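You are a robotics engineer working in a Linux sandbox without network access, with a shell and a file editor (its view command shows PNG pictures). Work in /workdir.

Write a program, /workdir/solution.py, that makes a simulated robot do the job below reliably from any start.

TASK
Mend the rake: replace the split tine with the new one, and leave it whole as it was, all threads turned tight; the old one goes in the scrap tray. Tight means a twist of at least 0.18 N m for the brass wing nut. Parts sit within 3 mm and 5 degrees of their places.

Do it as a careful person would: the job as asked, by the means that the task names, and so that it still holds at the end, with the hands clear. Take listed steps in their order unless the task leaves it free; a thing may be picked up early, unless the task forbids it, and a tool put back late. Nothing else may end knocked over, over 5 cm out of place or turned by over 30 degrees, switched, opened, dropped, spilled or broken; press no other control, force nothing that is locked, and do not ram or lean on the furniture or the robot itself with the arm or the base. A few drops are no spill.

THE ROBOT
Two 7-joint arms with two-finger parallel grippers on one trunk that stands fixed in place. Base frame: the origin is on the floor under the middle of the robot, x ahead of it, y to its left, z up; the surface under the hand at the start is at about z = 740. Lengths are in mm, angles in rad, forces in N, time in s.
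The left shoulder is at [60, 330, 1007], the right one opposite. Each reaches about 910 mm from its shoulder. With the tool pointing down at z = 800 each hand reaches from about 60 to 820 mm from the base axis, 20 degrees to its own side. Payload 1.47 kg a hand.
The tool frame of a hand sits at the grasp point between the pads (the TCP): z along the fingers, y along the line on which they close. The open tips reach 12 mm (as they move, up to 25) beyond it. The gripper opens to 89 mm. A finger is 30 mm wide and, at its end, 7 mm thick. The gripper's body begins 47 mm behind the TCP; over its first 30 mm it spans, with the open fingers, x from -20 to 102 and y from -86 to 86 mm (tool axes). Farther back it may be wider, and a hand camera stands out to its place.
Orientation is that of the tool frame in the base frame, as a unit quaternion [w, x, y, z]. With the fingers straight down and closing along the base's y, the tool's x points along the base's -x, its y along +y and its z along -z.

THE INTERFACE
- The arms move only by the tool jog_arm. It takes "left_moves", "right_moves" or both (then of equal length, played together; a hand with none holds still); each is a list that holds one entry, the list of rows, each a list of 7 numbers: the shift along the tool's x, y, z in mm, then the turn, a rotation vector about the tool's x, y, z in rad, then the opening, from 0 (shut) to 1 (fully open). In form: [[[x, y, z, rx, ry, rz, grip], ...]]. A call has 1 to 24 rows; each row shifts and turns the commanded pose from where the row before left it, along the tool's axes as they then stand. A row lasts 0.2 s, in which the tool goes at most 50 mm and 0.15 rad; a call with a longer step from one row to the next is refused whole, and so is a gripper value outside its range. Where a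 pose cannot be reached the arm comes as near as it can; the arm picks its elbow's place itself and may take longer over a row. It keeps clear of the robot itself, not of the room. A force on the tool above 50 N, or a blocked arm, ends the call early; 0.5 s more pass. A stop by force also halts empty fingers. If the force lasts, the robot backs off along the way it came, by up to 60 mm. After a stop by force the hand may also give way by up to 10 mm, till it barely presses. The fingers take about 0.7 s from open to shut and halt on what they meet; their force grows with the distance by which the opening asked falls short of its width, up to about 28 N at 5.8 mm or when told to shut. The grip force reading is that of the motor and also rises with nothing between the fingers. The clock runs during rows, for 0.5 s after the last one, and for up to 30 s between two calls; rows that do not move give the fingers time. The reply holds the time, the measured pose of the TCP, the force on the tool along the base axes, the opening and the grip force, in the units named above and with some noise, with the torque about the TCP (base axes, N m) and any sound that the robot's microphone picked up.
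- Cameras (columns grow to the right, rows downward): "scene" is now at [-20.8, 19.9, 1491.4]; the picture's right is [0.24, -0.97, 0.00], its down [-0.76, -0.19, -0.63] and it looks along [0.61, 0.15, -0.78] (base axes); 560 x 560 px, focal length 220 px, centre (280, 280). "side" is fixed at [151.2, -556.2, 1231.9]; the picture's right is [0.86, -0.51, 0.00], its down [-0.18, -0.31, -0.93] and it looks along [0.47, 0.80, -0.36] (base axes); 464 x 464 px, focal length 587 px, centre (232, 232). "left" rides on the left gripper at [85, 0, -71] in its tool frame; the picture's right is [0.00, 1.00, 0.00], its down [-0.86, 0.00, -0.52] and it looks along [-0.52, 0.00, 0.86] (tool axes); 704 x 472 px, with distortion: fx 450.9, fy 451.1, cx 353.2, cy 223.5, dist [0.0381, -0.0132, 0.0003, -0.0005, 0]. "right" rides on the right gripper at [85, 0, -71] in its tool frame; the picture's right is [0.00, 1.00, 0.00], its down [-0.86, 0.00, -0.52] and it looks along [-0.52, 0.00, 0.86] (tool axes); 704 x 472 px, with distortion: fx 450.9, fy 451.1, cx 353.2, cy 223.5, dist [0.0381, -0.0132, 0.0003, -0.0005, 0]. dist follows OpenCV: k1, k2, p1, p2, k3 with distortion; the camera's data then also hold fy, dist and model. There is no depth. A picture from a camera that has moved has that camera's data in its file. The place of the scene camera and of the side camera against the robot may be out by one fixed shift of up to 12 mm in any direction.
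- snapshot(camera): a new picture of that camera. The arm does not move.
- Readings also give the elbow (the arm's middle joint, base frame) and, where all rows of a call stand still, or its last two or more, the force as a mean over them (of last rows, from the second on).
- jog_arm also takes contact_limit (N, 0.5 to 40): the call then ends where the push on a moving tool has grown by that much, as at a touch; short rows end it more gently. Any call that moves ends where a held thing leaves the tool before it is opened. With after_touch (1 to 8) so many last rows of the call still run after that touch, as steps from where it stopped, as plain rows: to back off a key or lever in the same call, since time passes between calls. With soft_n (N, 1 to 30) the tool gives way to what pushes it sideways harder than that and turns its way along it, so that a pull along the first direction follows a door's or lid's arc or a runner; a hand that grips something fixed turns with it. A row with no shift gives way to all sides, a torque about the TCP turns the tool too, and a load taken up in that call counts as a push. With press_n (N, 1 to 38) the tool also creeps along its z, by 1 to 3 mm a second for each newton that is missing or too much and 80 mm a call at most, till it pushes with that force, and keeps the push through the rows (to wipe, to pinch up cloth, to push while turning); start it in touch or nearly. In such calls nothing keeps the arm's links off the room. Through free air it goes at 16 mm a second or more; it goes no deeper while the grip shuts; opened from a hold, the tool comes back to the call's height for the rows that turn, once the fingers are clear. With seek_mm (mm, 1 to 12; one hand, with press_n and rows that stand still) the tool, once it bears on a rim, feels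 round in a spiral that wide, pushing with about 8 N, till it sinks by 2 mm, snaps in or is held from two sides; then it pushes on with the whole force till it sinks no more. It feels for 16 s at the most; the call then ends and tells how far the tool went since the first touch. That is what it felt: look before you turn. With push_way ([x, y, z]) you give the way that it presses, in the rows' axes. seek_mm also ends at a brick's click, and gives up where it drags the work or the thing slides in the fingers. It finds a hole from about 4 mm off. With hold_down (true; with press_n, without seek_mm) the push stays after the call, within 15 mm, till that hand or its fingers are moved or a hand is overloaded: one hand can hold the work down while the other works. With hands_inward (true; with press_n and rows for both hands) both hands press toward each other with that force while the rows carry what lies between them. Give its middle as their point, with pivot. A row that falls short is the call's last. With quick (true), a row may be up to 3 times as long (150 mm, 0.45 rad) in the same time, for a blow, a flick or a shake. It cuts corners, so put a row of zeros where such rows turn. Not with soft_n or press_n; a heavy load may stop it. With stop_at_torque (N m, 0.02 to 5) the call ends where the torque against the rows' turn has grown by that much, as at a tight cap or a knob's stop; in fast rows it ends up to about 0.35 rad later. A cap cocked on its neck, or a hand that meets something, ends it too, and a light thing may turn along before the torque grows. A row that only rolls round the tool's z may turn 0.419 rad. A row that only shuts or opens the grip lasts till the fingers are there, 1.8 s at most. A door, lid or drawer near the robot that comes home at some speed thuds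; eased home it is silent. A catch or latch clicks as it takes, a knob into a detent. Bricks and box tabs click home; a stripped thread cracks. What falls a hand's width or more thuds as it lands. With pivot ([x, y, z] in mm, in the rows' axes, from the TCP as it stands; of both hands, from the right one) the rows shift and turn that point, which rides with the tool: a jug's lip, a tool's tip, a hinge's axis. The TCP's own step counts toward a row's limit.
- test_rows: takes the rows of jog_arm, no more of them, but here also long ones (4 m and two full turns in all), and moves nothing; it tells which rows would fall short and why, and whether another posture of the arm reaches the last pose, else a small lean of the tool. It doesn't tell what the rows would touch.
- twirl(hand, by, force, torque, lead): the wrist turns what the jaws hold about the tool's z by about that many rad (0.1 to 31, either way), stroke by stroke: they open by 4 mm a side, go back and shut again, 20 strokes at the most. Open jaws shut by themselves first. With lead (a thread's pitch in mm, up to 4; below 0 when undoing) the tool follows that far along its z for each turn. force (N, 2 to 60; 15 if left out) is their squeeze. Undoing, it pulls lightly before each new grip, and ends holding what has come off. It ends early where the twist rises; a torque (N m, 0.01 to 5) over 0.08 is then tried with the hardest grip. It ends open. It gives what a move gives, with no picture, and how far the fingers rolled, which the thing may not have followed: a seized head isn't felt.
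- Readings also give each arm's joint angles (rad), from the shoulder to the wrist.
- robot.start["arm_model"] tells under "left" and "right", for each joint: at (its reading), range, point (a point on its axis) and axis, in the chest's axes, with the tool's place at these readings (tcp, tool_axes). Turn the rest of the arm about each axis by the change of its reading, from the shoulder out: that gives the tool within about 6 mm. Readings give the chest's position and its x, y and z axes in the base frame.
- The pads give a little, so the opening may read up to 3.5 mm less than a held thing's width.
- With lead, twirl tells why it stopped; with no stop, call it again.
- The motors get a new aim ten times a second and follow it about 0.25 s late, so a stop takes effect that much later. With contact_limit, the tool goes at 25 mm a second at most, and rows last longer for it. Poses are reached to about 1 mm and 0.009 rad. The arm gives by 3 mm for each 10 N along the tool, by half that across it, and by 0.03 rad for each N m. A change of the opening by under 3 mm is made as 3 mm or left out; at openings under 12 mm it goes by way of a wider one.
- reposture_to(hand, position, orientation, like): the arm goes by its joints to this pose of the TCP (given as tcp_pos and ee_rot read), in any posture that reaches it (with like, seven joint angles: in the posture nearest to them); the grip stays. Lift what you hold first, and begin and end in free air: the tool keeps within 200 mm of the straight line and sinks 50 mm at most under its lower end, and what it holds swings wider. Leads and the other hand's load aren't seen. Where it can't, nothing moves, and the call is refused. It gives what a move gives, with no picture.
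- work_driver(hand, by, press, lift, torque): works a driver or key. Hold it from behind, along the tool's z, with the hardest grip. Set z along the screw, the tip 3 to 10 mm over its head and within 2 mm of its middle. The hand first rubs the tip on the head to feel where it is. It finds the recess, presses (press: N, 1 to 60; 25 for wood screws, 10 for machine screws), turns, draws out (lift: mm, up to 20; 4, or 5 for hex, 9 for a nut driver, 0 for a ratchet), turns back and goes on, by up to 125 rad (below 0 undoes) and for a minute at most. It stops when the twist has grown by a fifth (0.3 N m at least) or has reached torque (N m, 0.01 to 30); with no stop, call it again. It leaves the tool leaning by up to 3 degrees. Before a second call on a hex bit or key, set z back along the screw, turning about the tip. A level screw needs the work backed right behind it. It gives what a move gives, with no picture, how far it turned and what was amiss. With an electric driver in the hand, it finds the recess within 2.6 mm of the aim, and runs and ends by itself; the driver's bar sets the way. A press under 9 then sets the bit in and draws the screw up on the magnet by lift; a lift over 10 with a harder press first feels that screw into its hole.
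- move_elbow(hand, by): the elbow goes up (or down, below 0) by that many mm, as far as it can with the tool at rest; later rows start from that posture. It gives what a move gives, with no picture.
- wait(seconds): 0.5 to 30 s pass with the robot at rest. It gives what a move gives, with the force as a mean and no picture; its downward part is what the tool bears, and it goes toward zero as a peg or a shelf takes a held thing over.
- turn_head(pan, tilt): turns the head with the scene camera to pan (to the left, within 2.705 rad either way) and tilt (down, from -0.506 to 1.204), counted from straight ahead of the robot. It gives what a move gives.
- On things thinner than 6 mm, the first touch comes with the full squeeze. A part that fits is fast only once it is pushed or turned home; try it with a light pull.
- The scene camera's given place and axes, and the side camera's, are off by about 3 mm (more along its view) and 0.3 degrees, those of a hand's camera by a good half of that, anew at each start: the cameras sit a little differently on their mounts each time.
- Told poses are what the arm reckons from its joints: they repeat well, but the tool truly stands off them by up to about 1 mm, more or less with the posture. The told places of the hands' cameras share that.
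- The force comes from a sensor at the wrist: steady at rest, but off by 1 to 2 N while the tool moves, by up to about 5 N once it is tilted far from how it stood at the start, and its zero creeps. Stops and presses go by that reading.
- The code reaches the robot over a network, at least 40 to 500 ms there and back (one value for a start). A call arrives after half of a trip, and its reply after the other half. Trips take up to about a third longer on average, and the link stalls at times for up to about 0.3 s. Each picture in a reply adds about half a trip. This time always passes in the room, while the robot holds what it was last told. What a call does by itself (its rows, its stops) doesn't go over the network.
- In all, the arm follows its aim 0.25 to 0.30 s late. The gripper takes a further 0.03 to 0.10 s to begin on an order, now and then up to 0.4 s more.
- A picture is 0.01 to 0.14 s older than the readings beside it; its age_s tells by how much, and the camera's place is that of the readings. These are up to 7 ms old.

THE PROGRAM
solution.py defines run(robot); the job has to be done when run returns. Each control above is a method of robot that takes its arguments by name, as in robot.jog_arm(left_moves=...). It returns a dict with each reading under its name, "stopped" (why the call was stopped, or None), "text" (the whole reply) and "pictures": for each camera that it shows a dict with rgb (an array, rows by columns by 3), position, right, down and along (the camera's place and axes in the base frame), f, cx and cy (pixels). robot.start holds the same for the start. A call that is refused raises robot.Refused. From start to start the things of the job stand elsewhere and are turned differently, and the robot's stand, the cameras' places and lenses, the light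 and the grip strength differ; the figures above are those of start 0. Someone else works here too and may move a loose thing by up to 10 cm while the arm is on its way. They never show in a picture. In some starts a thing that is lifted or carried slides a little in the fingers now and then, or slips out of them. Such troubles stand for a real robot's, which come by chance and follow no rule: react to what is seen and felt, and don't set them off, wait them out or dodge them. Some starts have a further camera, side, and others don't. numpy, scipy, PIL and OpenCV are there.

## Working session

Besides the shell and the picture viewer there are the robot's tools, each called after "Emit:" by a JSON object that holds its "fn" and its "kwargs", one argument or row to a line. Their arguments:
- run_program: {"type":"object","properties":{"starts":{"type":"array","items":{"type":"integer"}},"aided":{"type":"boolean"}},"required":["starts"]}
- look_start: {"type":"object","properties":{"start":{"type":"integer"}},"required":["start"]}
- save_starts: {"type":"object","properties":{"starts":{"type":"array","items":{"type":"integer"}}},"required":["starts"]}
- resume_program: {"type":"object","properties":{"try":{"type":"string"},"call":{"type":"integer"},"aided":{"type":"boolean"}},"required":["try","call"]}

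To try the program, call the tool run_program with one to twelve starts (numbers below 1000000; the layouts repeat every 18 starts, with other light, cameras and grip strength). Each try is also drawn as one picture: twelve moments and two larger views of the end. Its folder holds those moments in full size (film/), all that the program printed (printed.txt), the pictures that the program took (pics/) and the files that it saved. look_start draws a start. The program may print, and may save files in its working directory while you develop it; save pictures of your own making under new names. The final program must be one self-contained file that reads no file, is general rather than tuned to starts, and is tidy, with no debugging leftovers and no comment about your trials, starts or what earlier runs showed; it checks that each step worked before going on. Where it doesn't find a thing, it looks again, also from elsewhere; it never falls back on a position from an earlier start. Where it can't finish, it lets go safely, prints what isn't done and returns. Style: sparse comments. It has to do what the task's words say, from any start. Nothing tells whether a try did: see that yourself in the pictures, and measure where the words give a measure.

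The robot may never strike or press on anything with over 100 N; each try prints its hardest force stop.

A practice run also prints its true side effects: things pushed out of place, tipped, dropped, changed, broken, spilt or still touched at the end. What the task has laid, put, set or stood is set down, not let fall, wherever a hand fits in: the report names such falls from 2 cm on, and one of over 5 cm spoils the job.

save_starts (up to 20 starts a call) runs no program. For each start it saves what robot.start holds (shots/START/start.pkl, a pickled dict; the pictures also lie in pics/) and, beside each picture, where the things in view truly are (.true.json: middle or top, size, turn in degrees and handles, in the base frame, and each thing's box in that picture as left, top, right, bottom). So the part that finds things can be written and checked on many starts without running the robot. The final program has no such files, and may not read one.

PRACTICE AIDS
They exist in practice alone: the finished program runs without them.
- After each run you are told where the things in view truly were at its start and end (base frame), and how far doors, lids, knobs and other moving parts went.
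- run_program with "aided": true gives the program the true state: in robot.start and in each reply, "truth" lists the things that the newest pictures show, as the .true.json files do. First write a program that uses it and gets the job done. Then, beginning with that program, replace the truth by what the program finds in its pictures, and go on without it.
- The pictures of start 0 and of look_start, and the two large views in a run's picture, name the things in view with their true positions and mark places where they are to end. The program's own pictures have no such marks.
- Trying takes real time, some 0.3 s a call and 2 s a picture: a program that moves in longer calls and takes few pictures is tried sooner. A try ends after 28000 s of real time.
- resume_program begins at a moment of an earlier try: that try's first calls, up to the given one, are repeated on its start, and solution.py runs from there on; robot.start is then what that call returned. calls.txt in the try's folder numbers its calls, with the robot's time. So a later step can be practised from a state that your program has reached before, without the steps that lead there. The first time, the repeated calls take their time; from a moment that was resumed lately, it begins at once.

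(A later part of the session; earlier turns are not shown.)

```bash
cd /workdir; cat > dev/fl <<'E'
#!/bin/bash
sed 's/  */ /g; s/\[ /[/g; s/ \]/]/g; s/, / /g; s/; the commanded.*//; s/_main\.//; s/screw_nuts\.//; s/ x=\[[^]]*\]//; s/ l=\[[^]]*\]//; s/the force on the tool changed by as much as was asked/touch/' | cut -c1-${1:-135}
E
chmod +x dev/fl; echo 312; grep -B7 -A14 "PRINT Trying" runs/012_start312/log.txt | dev/fl 170; echo 327; grep -m1 -B5 -A14 "PRINT Trying" runs/012_start327/log.txt | dev/fl 170
```

```text
312
 see_keeper -> ([620.39 28.65 874.] 1.571)
61 take_keeper.reach_for.go t=150.9 l p=[620.0 84.3 912.7] y=270.0 F=[0.1 -0.3 0.2] T=0.0 w=35.9
62 take_keeper.reach_for.feel t=152.8 l p=[620.7 83.3 888.3] y=270.0 F=[0.0 -0.3 0.2] T=0.0 w=35.9
63 remove_keeper.take_keeper.grip t=154.2 l p=[620.8 83.3 888.6] y=270.0 F=[0.1 -0.4 0.3] T=0.0 w=21.8
 take_keeper -> <[-54.67 -0. 14.52] z=[0.0 0.0 -1.0]>
64 remove_keeper.rise.go t=156.3 l p=[620.5 83.0 917.9] y=270.0 F=[0.0 -0.1 -0.1] T=0.0 w=0.0
 >> stopped in row 9 (left hand): the held thing left the tool
PRINT Trying again: a part slipped out of the left hand.
65 clear_hands.open t=157.6 l p=[620.6 83.0 918.2] y=270.0 F=[-0.1 -0.3 -0.1] T=0.01 w=16.0
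66 clear_hands.go t=158.9 l p=[620.0 83.2 935.3] y=270.0 F=[0.0 -0.1 0.2] T=0.01 w=16.0
67 clear_hands.go t=161.4 r p=[470.5 -185.2 935.9] y=270.3 F=[-0.2 0.2 0.2] T=0.0 w=45.6
68 keeper_on_rake.look_down.travel t=163.8 l p=[621.1 96.9 936.7] y=270.0 F=[0.2 0.0 0.2] T=0.0 w=35.9
69 snap left remove_keeper.keeper_on_rake.look_down
 see_keeper -> ([620.83 27.26 874.] 1.570)
70 remove_keeper.take_keeper.travel t=166.2 l p=[620.9 82.5 932.7] y=270.0 F=[0.0 -0.4 -0.1] T=0.01 w=35.9
71 snap left remove_keeper.take_keeper
 see_keeper -> ([620.91 28.81 874.] 1.570)
72 take_keeper.reach_for.go t=168.0 l p=[621.4 84.2 913.5] y=269.9 F=[-0.1 -0.3 0.2] T=0.01 w=35.9
73 take_keeper.reach_for.feel t=170.1 l p=[620.4 83.6 888.0] y=269.9 F=[-0.1 -0.1 0.0] T=0.01 w=35.9
74 remove_keeper.take_keeper.grip t=171.7 l p=[620.3 83.3 887.9] y=269.8 F=[0.2 0.0 -0.1] T=0.01 w=21.8
 take_keeper -> <[-54.51 0. 13.82] z=[0.0 0.0 -1.0]>
75 remove_keeper.rise.go t=174.4 l p=[620.0 83.4 917.1] y=269.8 F=[0.0 0.0 -0.8] T=0.0 w=21.8
327
 fetch_nut -> <[0.79 0.22 26.5] z=[0.002 0.004 -1.0]>
135 seat_nut.travel.travel t=345.5 l p=[421.1 194.4 766.5] y=66.0 F=[-0.1 0.1 0.1] T=0.0 w=16.8
135 seat_nut.travel.travel t=345.5 r p=[379.9 -339.9 1016.0] y=90.2 F=[0.3 0.4 -0.1] T=-0.01 w=36.0
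136 seat_nut.travel t=348.8 l p=[420.1 193.4 936.3] y=203.0 F=[0.1 0.1 -0.1] T=0.0 w=0.0
 >> heard: thud | stopped in row 12 (left hand): the held thing left the tool
PRINT Trying again: a part slipped out of the left hand.
137 clear_hands.open t=350.2 l p=[420.0 193.5 936.1] y=202.8 F=[-0.1 0.4 -0.1] T=0.0 w=15.9
138 clear_hands.go t=351.8 l p=[420.0 193.5 936.1] y=202.8 F=[0.2 0.3 -0.2] T=0.0 w=15.9
139 clear_hands.go t=353.4 r p=[379.9 -339.9 1016.1] y=90.2 F=[0.0 0.6 0.0] T=0.0 w=36.0
140 still_on_stud.look_down.travel t=357.4 l p=[569.2 67.6 935.8] y=270.4 F=[-0.5 0.3 0.2] T=0.0 w=46.0
141 snap left still_on_stud.look_down
 see_nut -> None
142 search.look_down.travel t=361.2 l p=[420.2 229.2 980.7] y=270.0 F=[0.0 0.2 -0.5] T=0.0 w=46.0
143 snap left seat_nut.fetch_nut.search.look_down
 see_nut -> None
144 search.look_down.travel t=366.1 l p=[418.9 159.3 979.6] y=90.4 F=[-0.2 0.2 0.1] T=0.0 w=46.0
145 snap left seat_nut.fetch_nut.search.look_down
146 search.look_down.travel t=370.9 l p=[459.3 125.0 979.7] y=269.7 F=[-0.2 0.4 -0.4] T=0.0 w=46.0
147 snap left seat_nut.fetch_nut.search.look_down
 see_nut -> ([464.55 81.48 740.] 0.977)
```

```bash
cd /workdir && echo 347; awk '/^STEP screw/,0' runs/012_start347/log.txt | grep -E "feel|sink|>>|triang|PRINT|fit_held|see_stud|see_nut|straddle_nuts t" | dev/fl 150 | head -60; echo; grep -B8 "PRINT Trying again: the left" runs/012_start347/log.txt | dev/fl; echo 301; grep -B6 "right nut is tight" runs/012_start301/log.txt | dev/fl
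```

```text
347
 see_nut -> ([519.64 243.55 740.] 1.187)
 see_nut -> ([520.19 243.78 740.] 1.222)
142 fetch_nut.reach_for.feel t=302.7 l p=[520.4 244.3 767.4] y=67.8 F=[-0.4 0.0 0.0] T=0.0 w=34.1
 fit_held -> (<[0.11 0.59 27.77] z=[0.02 0.001 -1.0]> 0.828)
 see_stud -> [670.64 142.18 886.]
147 seat_nut.feel t=313.4 l p=[669.4 140.7 907.5] y=270.0 F=[0.4 0.3 0.3] T=0.0 w=16.7
 >> stopped in row 7 (left hand): touch
 sink_nut -> True
 see_nut -> ([522.68 -187.94 740.] 1.536)
 see_nut -> ([521.71 -187.09 740.] 1.571)
155 fetch_nut.reach_for.feel t=325.9 r p=[521.5 -187.4 766.7] y=87.7 F=[-0.4 0.0 0.1] T=-0.01 w=34.4
 fit_held -> (<[-2.04 0.21 26.31] z=[0.015 -0.001 -1.0]> 0.727)
 see_stud -> [670.33 -82.84 886.]
160 seat_nut.feel t=336.4 r p=[670.0 -81.7 906.4] y=269.8 F=[0.1 0.0 0.8] T=0.0 w=16.7
 >> stopped in row 8 (right hand): touch
 sink_nut -> True
 see_nut -> ([670.4 143.39 876.] 1.571)
 see_nut -> ([670.72 -80.55 876.] 1.606)
 see_nut -> ([669.96 137.97 876.] 1.571)
 see_nut -> None
PRINT Trying again: the right nut is not to be seen on its stud.
 see_nut -> ([670.25 140.75 880.] 1.606)
 see_nut -> ([670.53 -83.6 880.] 1.571)
 see_nut -> ([670.04 142.07 876.] 1.606)
 see_nut -> ([670.85 -80.28 876.] 1.606)
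 see_nut -> ([670.03 139.61 876.] 1.571)
 see_nut -> ([670.41 -86.45 876.] 1.606)
 triangulate -> ([670.05 140.85 890.21] [0. 0. 0.])
 triangulate -> ([670.62 -83.38 892.76] [0. 0. 0.])
184 straddle_nuts t=378.4 l p=[670.1 140.0 905.2] y=270.4 F=[-0.3 0.0 0.0] T=0.0 w=45.6
184 straddle_nuts t=378.4 r p=[671.0 -84.0 907.8] y=272.3 F=[-0.3 -0.3 0.2] T=-0.01 w=45.6
PRINT Trying again: the left nut does not draw tight.
 see_nut -> ([670.5 144.34 880.] 0.454)
 see_nut -> ([671.16 -86.84 880.] 1.571)
 see_nut -> ([670.42 138.03 876.] 0.419)
 see_nut -> ([670.79 -84.87 876.] 1.571)
 see_nut -> ([670.4 143.15 876.] 0.419)
 see_nut -> ([670.58 -82.69 876.] 1.536)
 triangulate -> ([670.42 140.58 884.77] [0. 0. 0.])
 triangulate -> ([670.68 -83.78 886.93] [0. 0. 0.])
246 straddle_nuts t=538.2 l p=[670.4 140.5 900.4] y=203.9 F=[-0.4 -0.4 0.2] T=0.01 w=45.9
246 straddle_nuts t=538.2 r p=[671.0 -83.3 900.7] y=268.1 F=[-0.2 -0.2 -0.1] T=-0.01 w=45.6
PRINT The left nut is tight at 0.56 N m.
PRINT The right nut is tight at 0.96 N m.
 see_nut -> ([670.33 137.93 876.] 0.628)
 see_nut -> ([670.32 -85.14 876.] 1.012)
 see_nut -> ([670.26 143.64 876.] 0.628)
 see_nut -> ([669.94 -82.26 876.] 0.977)
 triangulate -> ([670.28 140.79 884.38] [0. 0. 0.])
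 triangulate -> ([670.12 -83.7 886.42] [0. 0. 0.])
PRINT The rake is mended.

221 tighten t=491.4 l p=[669.2 140.2 901.5] y=210.3 F=[-2.5 -0.5 -0.2] T=0.04 w=15.5
222 tighten t=492.8 l p=[669.2 140.4 901.5] y=180.3 F=[-4.7 1.4 0.0] T=0.04 w=15.5
223 tighten t=494.1 l p=[669.3 140.9 901.5] y=150.2 F=[-4.2 0.3 0.0] T=0.03 w=15.5
224 tighten t=495.3 l p=[669.6 141.0 901.5] y=120.3 F=[-5.6 1.4 0.1] T=0.03 w=15.5
225 tighten t=496.6 l p=[670.1 141.1 901.6] y=90.3 F=[-2.7 1.2 -0.2] T=0.03 w=15.5
226 tighten t=501.0 l p=[669.6 140.2 902.1] y=240.3 F=[-3.7 -0.1 0.6] T=0.04 w=15.5
227 tighten t=502.3 l p=[669.4 140.4 902.1] y=210.2 F=[-2.9 -0.5 0.0] T=0.03 w=15.5
228 tighten t=503.6 l p=[669.4 140.5 902.0] y=180.2 F=[-4.2 1.0 0.7] T=0.03 w=15.5
PRINT Trying again: the left nut does not draw tight.
301
184 tighten t=443.6 r p=[619.2 -132.3 901.0] y=149.9 F=[-0.9 -0.6 0.1] T=0.07 w=15.7
185 tighten t=444.9 r p=[619.1 -132.1 900.9] y=120.1 F=[2.4 -0.3 -0.2] T=0.12 w=15.7
186 tighten t=446.2 r p=[619.4 -132.0 900.8] y=90.2 F=[3.6 0.9 -0.2] T=0.15 w=15.7
187 tighten t=451.4 r p=[619.5 -133.2 901.4] y=240.4 F=[2.9 -0.7 0.2] T=0.22 w=15.7
188 tighten t=452.7 r p=[619.2 -133.1 901.4] y=215.9 F=[3.3 -0.4 0.0] T=0.36 w=15.7
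189 tighten t=453.8 r p=[620.2 -132.6 901.4] y=204.2 F=[5.1 -0.3 -0.1] T=0.91 w=21.8
PRINT The right nut is tight at 0.91 N m.
```

```bash
cd /workdir; ls; wc -l src/*; cat src/10_base.py src/20_view.py
```

```text
__pycache__
build.sh
dev
pics
runs
shots
solution.py
src
start0
summ.py
   91 src/10_base.py
  160 src/20_view.py
  177 src/30_parts.py
  197 src/40_arms.py
  726 src/50_job.py
 1351 total
"""Mend the rake: wing nuts off, keeper off, split tine to the tray, new tine in, keeper on, nuts tight."""
import copy

import cv2
import numpy as np
from scipy.spatial.transform import Rotation

HANDS = ('left', 'right')
SIDE = {'left': 1, 'right': -1}
X, Y, UP = np.eye(3)
LEVEL = np.zeros(3)
PI = np.pi
rad = np.radians
norm = np.linalg.norm

# Heights above the floor and sizes of the parts, in mm.
BENCH = 740.0
BEAM_TOP = BENCH + 107.5
HEAD_TOP = BENCH + 122.0
KEEPER_TOP = BENCH + 134.0
STUD_TOP = BENCH + 146.0
SPARE_TOP = BENCH + 108.0
TRAY_FLOOR = BENCH + 4.0
TRAY_RIM = BENCH + 25.0
STUD_SPAN, TINE_PITCH, TINES = 112.0, 28.0, 7
KEEPER = np.array([256.0, 22.0, 12.0])
TRAY = np.array([140.0, 110.0])
HUB_RADIUS, HUB_HEIGHT = 8.4, 12.5
WING = np.array([(8.3, 3.0), (15.3, 5.3), (17.5, 18.0), (17.0, 20.3), (15.5, 21.0), (12.5, 20.3), (7.5, 12.5)])
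HEAD_RADIUS, HEAD_HEIGHT, TINE_LENGTH = 8.0, 14.5, 100.0


class Trouble(Exception):
    """A step failed and cannot be put right."""


    """A step went wrong and has to be begun again."""


def turn(vector):
    return cv2.Rodrigues(np.asarray(vector, float))[0]


def rotvec(matrix):
    return Rotation.from_matrix(matrix).as_rotvec()


def heading(angle):
    return np.array([np.cos(angle), np.sin(angle), 0.0])


def bearing(vector):
    return np.arctan2(vector[1], vector[0])


def unit(vector):
    return vector / norm(vector)


def at(point, height):
    return np.array([point[0], point[1], height], float)


def near(angle, reference, period=2 * PI):
    return angle + period * np.round((reference - angle) / period)


def raised(pose, by):
    return pose[0] + by * UP, pose[1]


def upright(point, yaw=0.0):
    return np.asarray(point, float), turn(yaw * UP)


def placed(points, pose):
    return points @ pose[1].T + pose[0]


def local(points, pose):
    return (points - pose[0]) @ pose[1]


def compose(outer, inner):
    return placed(inner[0], outer), outer[1] @ inner[1]


def inverse(pose):
    return -pose[0] @ pose[1], pose[1].T


# ---------------------------------------------------------------- pictures

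class View:
    """A picture with its camera model; colours are balanced on the blue-green bench."""

    def __init__(self, picture, mount_error=LEVEL):
        self.axes = np.array([picture['right'], picture['down'], picture['along']], float)
        self.eye = np.array(picture['position'], float) + mount_error @ self.axes
        self.focal = np.array([picture['f'], picture.get('fy', picture['f'])], float)
        self.centre = np.array([picture['cx'], picture['cy']], float)
        self.dist = np.array(picture.get('dist', np.zeros(5)), float)
        self.image = cv2.GaussianBlur(picture['rgb'].astype(np.float32), (0, 0), 0.7)
        self.size = np.array(self.image.shape[1::-1])
        red, green, blue = np.log(self.image + 4).transpose(2, 0, 1)
        warm, cool, light = red - green, blue - green, self.image[..., 1]
        bench = (warm < -0.2) & (light > 60) & (self.image.max(2) < 250)
        if bench.mean() > 0.02:
            warm, cool = warm - np.median(warm[bench]) - 0.43, cool - np.median(cool[bench]) - 0.03
            light = light / np.median(light[bench])
        else:
            light = light / np.median(light)
        self.light = light
        self.bench = (warm < -0.22) & (cool > -0.25) & (light > 0.3)
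        self.red = (warm > 0.42) & (warm + cool > 0.15) & (light > 0.1)
        self.yellow = (cool < -0.17) & (cool < -0.75 * warm) & (cool < -0.17 + 0.5 * warm) & (light > 0.15)
        self.brass = self.yellow & (cool < -0.5) & (cool < -0.35 - 1.5 * warm)
        self.grey = (abs(warm) < 0.17) & (abs(cool) < 0.17) & (light > 0.3)
        self.dark = light < 0.3

    def hues(self):
        """The same view without shading."""
        other, logs = copy.copy(self), np.log(self.image + 15)
        other.image = 100 + 400 * (logs - logs.mean(2, keepdims=True))
        return other

    def project(self, points):
        seen = (np.asarray(points, float) - self.eye) @ self.axes.T
        flat = np.clip(seen[..., :2] / np.maximum(seen[..., 2:], 1e-3), -1.4, 1.4)
        k1, k2, p1, p2, k3 = self.dist
        x, y = flat[..., 0], flat[..., 1]
        r2 = x * x + y * y
        gain = 1 + r2 * (k1 + r2 * (k2 + r2 * k3))
        bent = [x * gain + 2 * p1 * x * y + p2 * (r2 + 2 * x * x), y * gain + p1 * (r2 + 2 * y * y) + 2 * p2 * x * y]
        return np.stack(bent, -1) * self.focal + self.centre

    def rays(self, pixels):
        flat = ((np.asarray(pixels, float) - self.centre) / self.focal).reshape(-1, 1, 2)
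        flat = cv2.undistortPoints(flat, np.eye(3), self.dist).reshape(-1, 2)
        return np.c_[flat, np.ones(len(flat))] @ self.axes

    def lift(self, pixels, height):
        """Where the rays through the pixels meet a level plane."""
        rays = self.rays(pixels)
        return self.eye + rays * ((height - self.eye[2]) / np.minimum(rays[:, 2:], -0.05))

    def inside(self, pixels, margin=2):
        return np.all((pixels > margin) & (pixels < self.size - 1 - margin), axis=-1)

    def sample(self, layer, pixels):
        grid = np.asarray(pixels, np.float32).reshape(-1, pixels.shape[-2], 2)
        values = cv2.remap(np.asarray(layer, np.float32), grid, None, cv2.INTER_LINEAR, borderMode=cv2.BORDER_REPLICATE)
        return values.reshape(pixels.shape[:-1] + layer.shape[2:])

    def share(self, layer, points):
        """Mean of a layer over those of the points that are in the picture."""
        pixels = self.project(points)
        seen = self.inside(pixels)
        return float(self.sample(layer, pixels)[seen].mean()) if seen.any() else 0.0

    def covered(self, boxes):
        """Mask of the pixels that show one of the boxes."""
        mask = np.zeros(self.light.shape, np.uint8)
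        for pose, low, high in boxes:
            points = placed(np.stack(np.meshgrid(*np.linspace(low, high, 7).T), -1).reshape(-1, 3), pose)
            points = points[(points - self.eye) @ self.axes[2] > 20]
            if len(points):
                cv2.fillConvexPoly(mask, cv2.convexHull(self.project(points).astype(np.int32)), 1)
        return mask.astype(bool)

    def blobs(self, mask, height, least=12):
        """Connected patches of a mask, laid on a level plane."""
        count, labels, stats, _ = cv2.connectedComponentsWithStats(mask.astype(np.uint8))
        for index in np.flatnonzero(stats[:, cv2.CC_STAT_AREA] >= least):
            if index:
                pixels = np.argwhere(labels == index)[:, ::-1]
                yield Blob(self.lift(pixels[::1 + len(pixels) // 4000], height), self.inside(pixels).all())


class Blob:
    def __init__(self, points, whole):
        self.points, self.whole = points, whole
        middle, sides, angle = cv2.minAreaRect(points[:, :2].astype(np.float32))
        self.middle = at(middle, points[0, 2])
        self.length, self.width = max(sides), min(sides)
        self.yaw = rad(angle) + (PI / 2 if sides[1] > sides[0] else 0)


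# An outline is an array of short segments, n x 2 x 3.

def chain(points):
    points = np.asarray(points, float)
    return np.stack([points[:-1], points[1:]], 1)


def line(start, end, count):
    return chain(np.linspace(start, end, count + 1))


def ring(radius, height, start=0.0, end=2 * PI, count=32):
    angles = np.linspace(start, end, count + 1)
    return chain(np.c_[radius * np.cos(angles), radius * np.sin(angles), np.full(count + 1, height)])


def crossings(view, outline):
    ends = view.project(outline)
    along = ends[:, 1] - ends[:, 0]
    return ends.mean(1), along[:, ::-1] * [1, -1] / (norm(along, axis=1, keepdims=True) + 1e-9)


def contrast(view, pixels, across):
    ahead, behind = view.sample(view.image, pixels + across), view.sample(view.image, pixels - across)
    return norm(ahead - behind, axis=-1) / ((ahead + behind).mean(-1) / 2 + 40) * view.inside(pixels)


def slide_to_edges(view, outline, reach, normal=UP):
    """The shift within a plane, up to about reach, that lays an outline best on the picture's edges."""
    middle = outline.mean((0, 1))
    pixels, normals = crossings(view, outline)
    origin = view.project(middle)
    span = int(reach * view.focal[0] / norm(middle - view.eye)) + 1
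    shifts = np.mgrid[-span:span + 1, -span:span + 1].reshape(2, -1).T[:, None]
    score = np.minimum(contrast(view, pixels + shifts, 1.2 * normals), 0.4).mean(1)
    ray = view.rays(origin + shifts[score.argmax()])[0]
    return view.eye + ray * ((middle - view.eye) @ normal) / (ray @ normal) - middle


def fit_edges(view, model, guess, spread, reaches=(3, 2, 1.5, 1.5)):
    """Refines the numbers of model(numbers) -> outline; returns them and the share of the outline found."""
    guess, spread = np.array(guess, float), np.array(spread, float)
    numbers = guess.copy()
    for reach in reaches:
        pixels, normals = crossings(view, model(numbers))
        steps = np.arange(-reach - 0.5, reach + 0.6, 0.25)
        edge = contrast(view, pixels[:, None] + steps[:, None] * normals[:, None], 0.7 * normals[:, None])
        peaks = (edge[:, 1:-1] >= edge[:, :-2]) & (edge[:, 1:-1] > edge[:, 2:])
        ranked = peaks * edge[:, 1:-1] * np.exp(-(steps[1:-1] / reach) ** 2)
        offset = steps[1:-1][ranked.argmax(1)]
        strength = np.clip(ranked.max(1) / 0.12, 0, 1) ** 2
        slopes = np.stack([((crossings(view, model(numbers + nudge))[0] - pixels) * normals).sum(1) / 0.01
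                           for nudge in np.diag(0.01 * spread)], 1)
        change = np.zeros(len(numbers))
        for _ in range(4):
            weight = strength / (1 + ((offset - slopes @ change) / (0.35 * reach)) ** 2) ** 2
            change = np.linalg.solve(slopes.T * weight @ slopes + np.eye(len(numbers)),
                                     slopes.T * weight @ offset + (guess - numbers) / spread)
        numbers = numbers + change * spread
    found = (strength > 0.25) & (abs(offset - slopes @ change) < 1.0)
    return numbers, found.sum() / max(view.inside(pixels).sum(), len(pixels) / 2)
```

```bash
cd /workdir; cat src/30_parts.py src/40_arms.py
```

```text
# ---------------------------------------------------------------- the parts in a picture
# A pose is (position, rotation). A nut's origin is under its hub, the keeper's in the middle of its top face,
# a tine's on top of its head; z is up when they sit on the rake, x runs along the wings or the keeper.

def hub_outline():
    return np.vstack([ring(HUB_RADIUS, HUB_HEIGHT, count=40), ring(3.17, HUB_HEIGHT, count=24)])


def wing_outline(eye):
    """The edges of both wings that are in view from the eye."""
    pieces = []
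    for end in (1, -1):
        for face in (1.85, -1.85):
            corners = [(end * r, face, z) for r, z in WING[1 if face * eye[1] > 2 or end * eye[0] > 40 else 2:]]
            pieces += [line(a, b, 1 + int(norm(np.subtract(a, b)) / 2.5)) for a, b in zip(corners, corners[1:])]
    return np.vstack(pieces)


def flanks(eye, stations, count):
    """The two sides of a round body, given as (radius, height) pairs."""
    side = heading(bearing(eye) + PI / 2)
    return np.vstack([line(way * r0 * side + z0 * UP, way * r1 * side + z1 * UP, count)
                      for way in (1, -1) for (r0, z0), (r1, z1) in zip(stations, stations[1:])])


def nut_outline(eye):
    front = bearing(eye)
    return np.vstack([hub_outline(), wing_outline(eye), ring(HUB_RADIUS, 0.0, front - 1.3, front + 1.3, 14)])


def stud_outline(eye, length):
    back = bearing(eye) + PI
    return np.vstack([flanks(eye, [(3.0, -1.0), (3.0, 2 - length)], 10), ring(2.9, -0.7, back - 1.5, back + 1.5, 14)])


def keeper_outline(eye, start=-KEEPER[0] / 2):
    """Edges and holes of the keeper, from start to its end."""
    length, width, thickness = KEEPER / [2, 2, 1]
    pieces = []
    for way in (1, -1):
        for z in (0, -thickness)[:1 + int(way * eye[1] > width)]:
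            pieces.append(line((start, way * width, z), (length, way * width, z), int((length - start) / 5)))
        if way * length < start:
            continue
        for z in (0, -thickness)[:1 + int(way * eye[0] > length)]:
            pieces.append(line((way * length, 1 - width, z), (way * length, width - 1, z), 8))
        hole = way * STUD_SPAN * X
        pieces.append(ring(3.8, 0.0, count=32) + hole)
        skew, back = thickness * norm((eye - hole)[:2]) / eye[2] / 7.6, bearing(hole - eye)
        if skew < 0.8:
            pieces.append(ring(3.8, -thickness, back - np.arccos(skew), back + np.arccos(skew), 8) + hole)
    return np.vstack(pieces)


def head_outline(eye):
    back = bearing(eye) + PI
    return np.vstack([ring(HEAD_RADIUS, -0.6, back - 1.6, back + 1.6, 20),
                      ring(HEAD_RADIUS - 0.4, 0.0, back + 2.0, back + 2 * PI - 2.0, 8),
                      flanks(eye, [(HEAD_RADIUS, -1.0), (HEAD_RADIUS, 1 - HEAD_HEIGHT)], 4)])


def tine_outline(eye):
    front = bearing(eye)
    return np.vstack([ring(HEAD_RADIUS - 0.2, 0.0, count=40), ring(HEAD_RADIUS, -HEAD_HEIGHT, front - 1.5, front + 1.5, 12),
                      flanks(eye, [(5.0, -35.0), (5.0, -73.0), (1.8, -TINE_LENGTH)], 8),
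                      ring(1.8, -TINE_LENGTH, front - 1.5, front + 1.5, 8)])


def tray_outline():
    x, y = TRAY / 2
    return np.vstack([line((12 - x, way * y, 0), (x - 12, way * y, 0), 24) for way in (1, -1)]
                     + [line((way * x, 12 - y, 0), (way * x, y - 12, 0), 18) for way in (1, -1)])


def fit_level(view, outline, point, yaw, spread, reaches):
    """Fits place and yaw of a level thing; returns them and the share of its outline found."""
    numbers, found = fit_edges(view, lambda n: placed(outline, upright(at(n, point[2]), n[2])),
                               [*point[:2], yaw], spread, reaches)
    return at(numbers, point[2]), numbers[2], found


def fit_round(view, outline, point, reach):
    """Finds a round thing within reach of a point; returns its place and the share of its outline found."""
    radius = norm(outline[..., :2], axis=-1).max()
    point = point + slide_to_edges(view, outline + point, reach)
    numbers, found = fit_edges(view, lambda n: outline * [n[2], n[2], 1] + at(n, point[2]),
                               [*point[:2], 1], [2, 2, 0.15 / radius])
    return at(numbers, point[2]), found * (abs(numbers[2] - 1) * radius < 0.8)


def fit_held(view, outline_from, tool, grasp, tilts=(0.0,), reach=4.0):
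    """Fits the pose of a thing in the tool's frame; the pads leave it free to slide and to swing between them."""
    def pose_of(numbers):
        return grasp[0] + numbers[:3], turn(numbers[3] * Y) @ turn(numbers[4] * UP) @ turn(numbers[5] * X) @ grasp[1]

    def model(numbers):
        return placed(placed(outline, pose_of(numbers)), tool)

    fits = []
    for tilt in tilts:
        guess = np.array([0, 0, 0, tilt, 0, 0.0])
        outline = outline_from(local(local(view.eye, tool), pose_of(guess)))
        shift = slide_to_edges(view, model(guess), reach, tool[1][:, 2]) @ tool[1]
        for start in (guess, guess + [*shift, 0, 0, 0]):
            numbers, found = fit_edges(view, model, start, [1.5, 0.5, 0.7, 0.04, 0.02, 0.005], (6, 4, 3, 2, 1.5, 1.5))
            fits.append((found - 0.4 * abs(numbers[3]), pose_of(numbers), found))
    return max(fits, key=lambda fit: fit[0])[1:]


def see_nut(view, point, reach):
    """An upright nut near a point of its base: (place, yaw of the wings), or None."""
    point, found = fit_round(view, hub_outline(), point, reach)
    if found < 0.55 or view.share(view.yellow, ring(5.7, HUB_HEIGHT)[:, 0] + point) < 0.5:
        return None
    ridge = np.array([(end * r, 0, z) for end in (1, -1) for r, z in [(11, 17), (12.5, 19), (14, 20), (16, 20), (16, 16)]])

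    def fits(yaw):
        pose = upright(point, yaw)
        pixels, normals = crossings(view, placed(wing_outline(local(view.eye, pose)), pose))
        edges = np.minimum(contrast(view, pixels, 1.2 * normals), 0.4).mean()
        return view.share(brass, placed(ridge, pose)) + 3 * edges

    brass = view.brass.astype(np.float32)
    return point, max(rad(np.arange(0, 180, 2)), key=fits)


def see_stud(view, point, length, reach=3):
    """The top of a stud that stands so far out of the keeper or the beam, or None."""
    point, found = fit_round(view.hues(), stud_outline(view.eye - point, length), point, reach)
    return point if found > 0.4 and view.share(view.grey, [point - k * UP for k in range(6)]) > 0.4 else None


def see_head(view, point, reach, pale=True):
    """The top of a standing tine's head, or None; sound tines are pale, the split one is grey."""
    point, found = fit_round(view, head_outline(view.eye - point), point, reach)
    colour = view.yellow & (view.light > 0.7) if pale else ~view.yellow & ~view.bench
    return point if found > 0.42 and view.share(colour, ring(5, 0.0)[:, 0] + point) > 0.8 else None


def see_keeper(view, point, yaw, reach=6):
    """A level keeper near a guess that may be off by reach along it: (middle of its top, yaw), or None."""
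    def hole_mark(hole):
        pixels, normals = crossings(view, ring(3.8, 0.0) + hole)
        return np.minimum(contrast(view, pixels, 1.2 * normals), 0.4).mean() * view.share(red, ring(7.5, 0.0)[:, 0] + hole)

    red, outline = view.red.astype(np.float32), keeper_outline(local(view.eye, upright(point, yaw)))
    point, yaw, _ = fit_level(view, outline, point, yaw, [3, 3, 0.02], (12, 8, 5, 3))
    mark, shift = max((hole_mark(point + (shift + end) * heading(yaw)), shift)
                      for end in (STUD_SPAN, -STUD_SPAN) for shift in np.arange(-reach, reach, 0.7))
    point, yaw, found = fit_level(view, outline, point + shift * heading(yaw), yaw, [2, 2, 0.01], (5, 3, 2, 1.5))
    return (point, yaw) if found > 0.42 and mark > 0.12 else None


def spot_tray(view, hidden):
    """The tray as a bright rectangle with bench around it: (middle of its rim, yaw), or None."""
    step = 3.0
    grid = np.mgrid[150:1000:step, -700:700:step, TRAY_RIM:TRAY_RIM + 1].transpose(1, 2, 3, 0)[:, :, 0]
    pixels = view.project(grid)
    marks = ((view.grey & (view.light > 0.5)).astype(np.float32) - view.bench) * ~hidden
    chart = view.sample(marks, pixels) * view.inside(pixels).astype(np.float32)
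    offsets = np.mgrid[-36:37, -36:37].transpose(1, 2, 0) * step
    best = (0.4, None, 0.0)
    for yaw in rad(np.arange(0, 180, 6)):
        beyond = (abs(offsets @ turn(yaw * UP)[:2, :2]) - TRAY / 2).max(2)
        within, around = (beyond < -2) & (beyond > -30), (beyond > 3) & (beyond < 20)
        scores = [cv2.filter2D(chart, -1, (zone / zone.sum()).astype(np.float32), borderType=cv2.BORDER_CONSTANT)
                  for zone in (within, around)]
        score = np.minimum(scores[0], -1.3 * scores[1]) + 0.2 * (scores[0] - scores[1])
        index = np.unravel_index(score.argmax(), score.shape)
        if score[index] > best[0]:
            best = (score[index], grid[index], yaw)
    if best[1] is None:
        return None
    point, yaw, found = fit_level(view, tray_outline(), best[1], best[2], [4, 4, 0.06], (8, 5, 3, 2, 2))
    return (point, yaw) if found > 0.4 else None


# ---------------------------------------------------------------- the arms

FULL_OPENING = 88.8
SAFE_HEIGHT = STUD_TOP + 50
MOST_STRETCH = 636.0


def attitude(yaw, lean=LEVEL):
    """Fingers down with the camera toward -heading(yaw), then leaned by a level rotation vector."""
    return turn(lean) @ turn(yaw * UP) @ np.diag([-1.0, 1.0, -1.0])


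def yaw_and_lean(rotation):
    axis = np.cross(-UP, rotation[:, 2])
    lean = axis / max(norm(axis), 1e-9) * np.arctan2(norm(axis), -rotation[2, 2])
    return bearing(-(turn(-lean) @ rotation)[:, 0]), lean


def pitched(yaw, pitch, roll=0.0):
    """An attitude with the camera's side lowered by pitch, then rolled about heading(yaw)."""
    return turn(roll * heading(yaw)) @ attitude(yaw, pitch * heading(yaw - PI / 2))


def other(hand):
    return HANDS[hand == 'left']


def shoulder(hand):
    return np.array([60.0, 330.0 * SIDE[hand], 1007.0])


def middle_yaw(hand, point):
    """The yaw at which the last joint is in the middle of its range."""
    return PI + bearing(point - shoulder(hand))


def stretch(hand, pose):
    """Distance from the shoulder to the wrist."""
    x, y, z = local(shoulder(hand), pose)
    return np.hypot(z + 247, np.hypot(x, y) - 76)


def within_reach(hand, pose):
    point, rotation = pose
    for _ in range(100):
        if stretch(hand, (point, rotation)) < MOST_STRETCH + 4:
            break
        point = point + 4 * heading(middle_yaw(hand, point))
    return point, rotation


def hand_points(width):
    half = width / 2
    slices = [(25, -15, 15, half + 7), (0, -15, 15, half + 14), (-25, -18, 18, half + 28), (-52, -20, 20, half + 42),
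              (-85, -20, 20, half + 42), (-50, 40, 102, 46), (-100, -40, 102, 55), (-170, -45, 45, 55)]
    return np.array([(x, y, z) for z, back, front, side in slices
                     for x in np.linspace(back, front, 5) for y in np.linspace(-side, side, 7)])


def gap(points, boxes):
    """Least distance from points to boxes, each given as pose, low corner and high corner."""
    return min(norm(np.maximum(np.maximum(low - local(points, pose), local(points, pose) - high), 0), axis=1).min()
               for pose, low, high in boxes)


class Arms:
    def __init__(self, robot):
        self.robot, self.state = robot, dict(robot.start)
        self.opening = dict.fromkeys(HANDS, FULL_OPENING)
        self.held = dict.fromkeys(HANDS, 0.0)
        self.mount_error = dict.fromkeys(HANDS, LEVEL)

    def pose(self, hand):
        w, x, y, z = self.state[hand + '_ee_rot']
        return np.array(self.state[hand + '_tcp_pos'], float), Rotation.from_quat([x, y, z, w]).as_matrix()

    def yaw(self, hand):
        point, rotation = self.pose(hand)
        last_joint = self.state[hand + '_joint angles'][6]
        return near(yaw_and_lean(rotation)[0], middle_yaw(hand, point) + SIDE[hand] * last_joint)

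    def width(self, hand):
        return self.state[hand + '_grip_width']

    def force(self, hand):
        return np.array(self.state[hand + '_contact_force'], float)

    def twist(self, hand):
        return self.state[hand + '_torque'][2]

    def look(self, camera):
        return View(self.robot.snapshot(camera=camera)['pictures'][camera], self.mount_error.get(camera, LEVEL))

    def row(self, hand, shift=LEVEL, spin=LEVEL):
        return [*map(float, shift), *map(float, spin), min(self.opening[hand] / FULL_OPENING, 1.0)]

    def still(self, hand, count=1):
        return [self.row(hand)] * count

    def jaws(self, hand, width):
        self.opening[hand] = float(width)
        if width:
            self.held[hand] = 0.0
        return self.still(hand)

    def roll(self, hand, yaw_change, step=0.4):
        count = int(np.ceil(abs(yaw_change) / step))
        return [self.row(hand, spin=-yaw_change / count * UP) for _ in range(count)]

    def path(self, hand, goals, step):
        point, rotation = self.pose(hand)
        yaw, lean, rows = self.yaw(hand), yaw_and_lean(rotation)[1], []
        for goal in goals:
            new_yaw, new_lean = yaw_and_lean(goal[1])
            new_yaw, start = near(new_yaw, middle_yaw(hand, goal[0])), point
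            if abs(new_yaw - yaw) > 0.6:
                rows += self.roll(hand, new_yaw - yaw)
                yaw, rotation = new_yaw, attitude(new_yaw, lean)
            count = int(max(norm(goal[0] - start) / step, (abs(new_yaw - yaw) + norm(new_lean - lean)) / 0.14)) + 1
            for part in np.arange(1, count + 1) / count:
                ahead = start + part * (goal[0] - start)
                turned = attitude(yaw + part * (new_yaw - yaw), lean + part * (new_lean - lean))
                rows.append(self.row(hand, (ahead - point) @ rotation, rotvec(rotation.T @ turned)))
                point, rotation = ahead, turned
            yaw, lean = new_yaw, new_lean
            rows += self.still(hand)
        return rows

    def play(self, rows, **options):
        """Runs rows for one or both hands; tells whether they ran to their end."""
        count = max(map(len, rows.values()))
        rows = {hand: moves + self.still(hand, count - len(moves)) for hand, moves in rows.items()}
        for first in range(0, count, 24):
            reply = self.robot.jog_arm(**{hand + '_moves': [moves[first:first + 24]] for hand, moves in rows.items()},
                                       **options)
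            self.state.update(reply)
            for hand in HANDS:
                if self.width(hand) < self.held[hand] - 3:
                    self.held[hand] = 0.0
                    raise Again(f'a part slipped out of the {hand} hand')
            if reply['stopped'] or 'out of reach' in reply['text']:
                return False
        return True

    def run_through(self, routes, step=45):
        if not self.play({hand: self.path(hand, goals, step) + self.still(hand) for hand, goals in routes.items()}):
            raise Again('a move was cut short')

    def go(self, hand, *goals, step=45):
        self.run_through({hand: goals}, step)

    def rise(self, hand, by, step=45):
        self.go(hand, raised(self.pose(hand), by), step=step)

    def feel(self, hand, *goals, limit=3.0, step=2.0):
        """Moves until something is touched; tells whether it was."""
        return not self.play({hand: self.path(hand, goals, step)}, contact_limit=limit)

    def reach_for(self, hand, goal, last=25):
        """Takes the open hand down around a thing, the last of the way by feel."""
        self.go(hand, raised(goal, last))
        if self.feel(hand, goal, limit=6, step=5) and self.pose(hand)[0][2] > goal[0][2] + 3:
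            raise Again(f'the {hand} hand met something on its way down')

    def weigh(self, hand):
        self.play({hand: self.still(hand, 3)})
        return -self.force(hand)[2]

    def open(self, hand, width):
        self.play({hand: self.jaws(hand, width)})

    def grip(self, hand, least, most):
        self.play({hand: self.jaws(hand, 0) + self.still(hand)})
        if not least < self.width(hand) < most:
            self.open(hand, self.width(hand) + 15)
            raise Again(f'the {hand} hand missed its grip')
        self.held[hand] = least

    def rest_pose(self, hand):
        return np.array([380.0, 340.0 * SIDE[hand], SAFE_HEIGHT + 80]), attitude(PI + SIDE[hand] * PI / 2)

    def travel(self, goals, height=SAFE_HEIGHT):
        """Up, across and down to the goals; an idle hand that is in the way goes aside first."""
        routes = {}
        for hand, goal in goals.items():
            here, idle = self.pose(hand), other(hand)
            passed = np.linspace(here[0], goal[0], 20) - self.pose(idle)[0]
            if idle not in goals and not self.held[idle] and (
                    norm(passed[:, :2], axis=1).min() < 200 or SIDE[hand] * passed[-1, 1] < 100):
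                self.travel({idle: self.rest_pose(idle), hand: here})
            routes[hand] = [goal]
            if norm((goal[0] - here[0])[:2]) > 4 or norm(rotvec(goal[1].T @ here[1])) > 0.1:
                routes[hand][:0] = [within_reach(hand, (at(pose[0], max(pose[0][2], height)), pose[1]))
                                    for pose in (here, goal)]
        self.run_through(routes)
```

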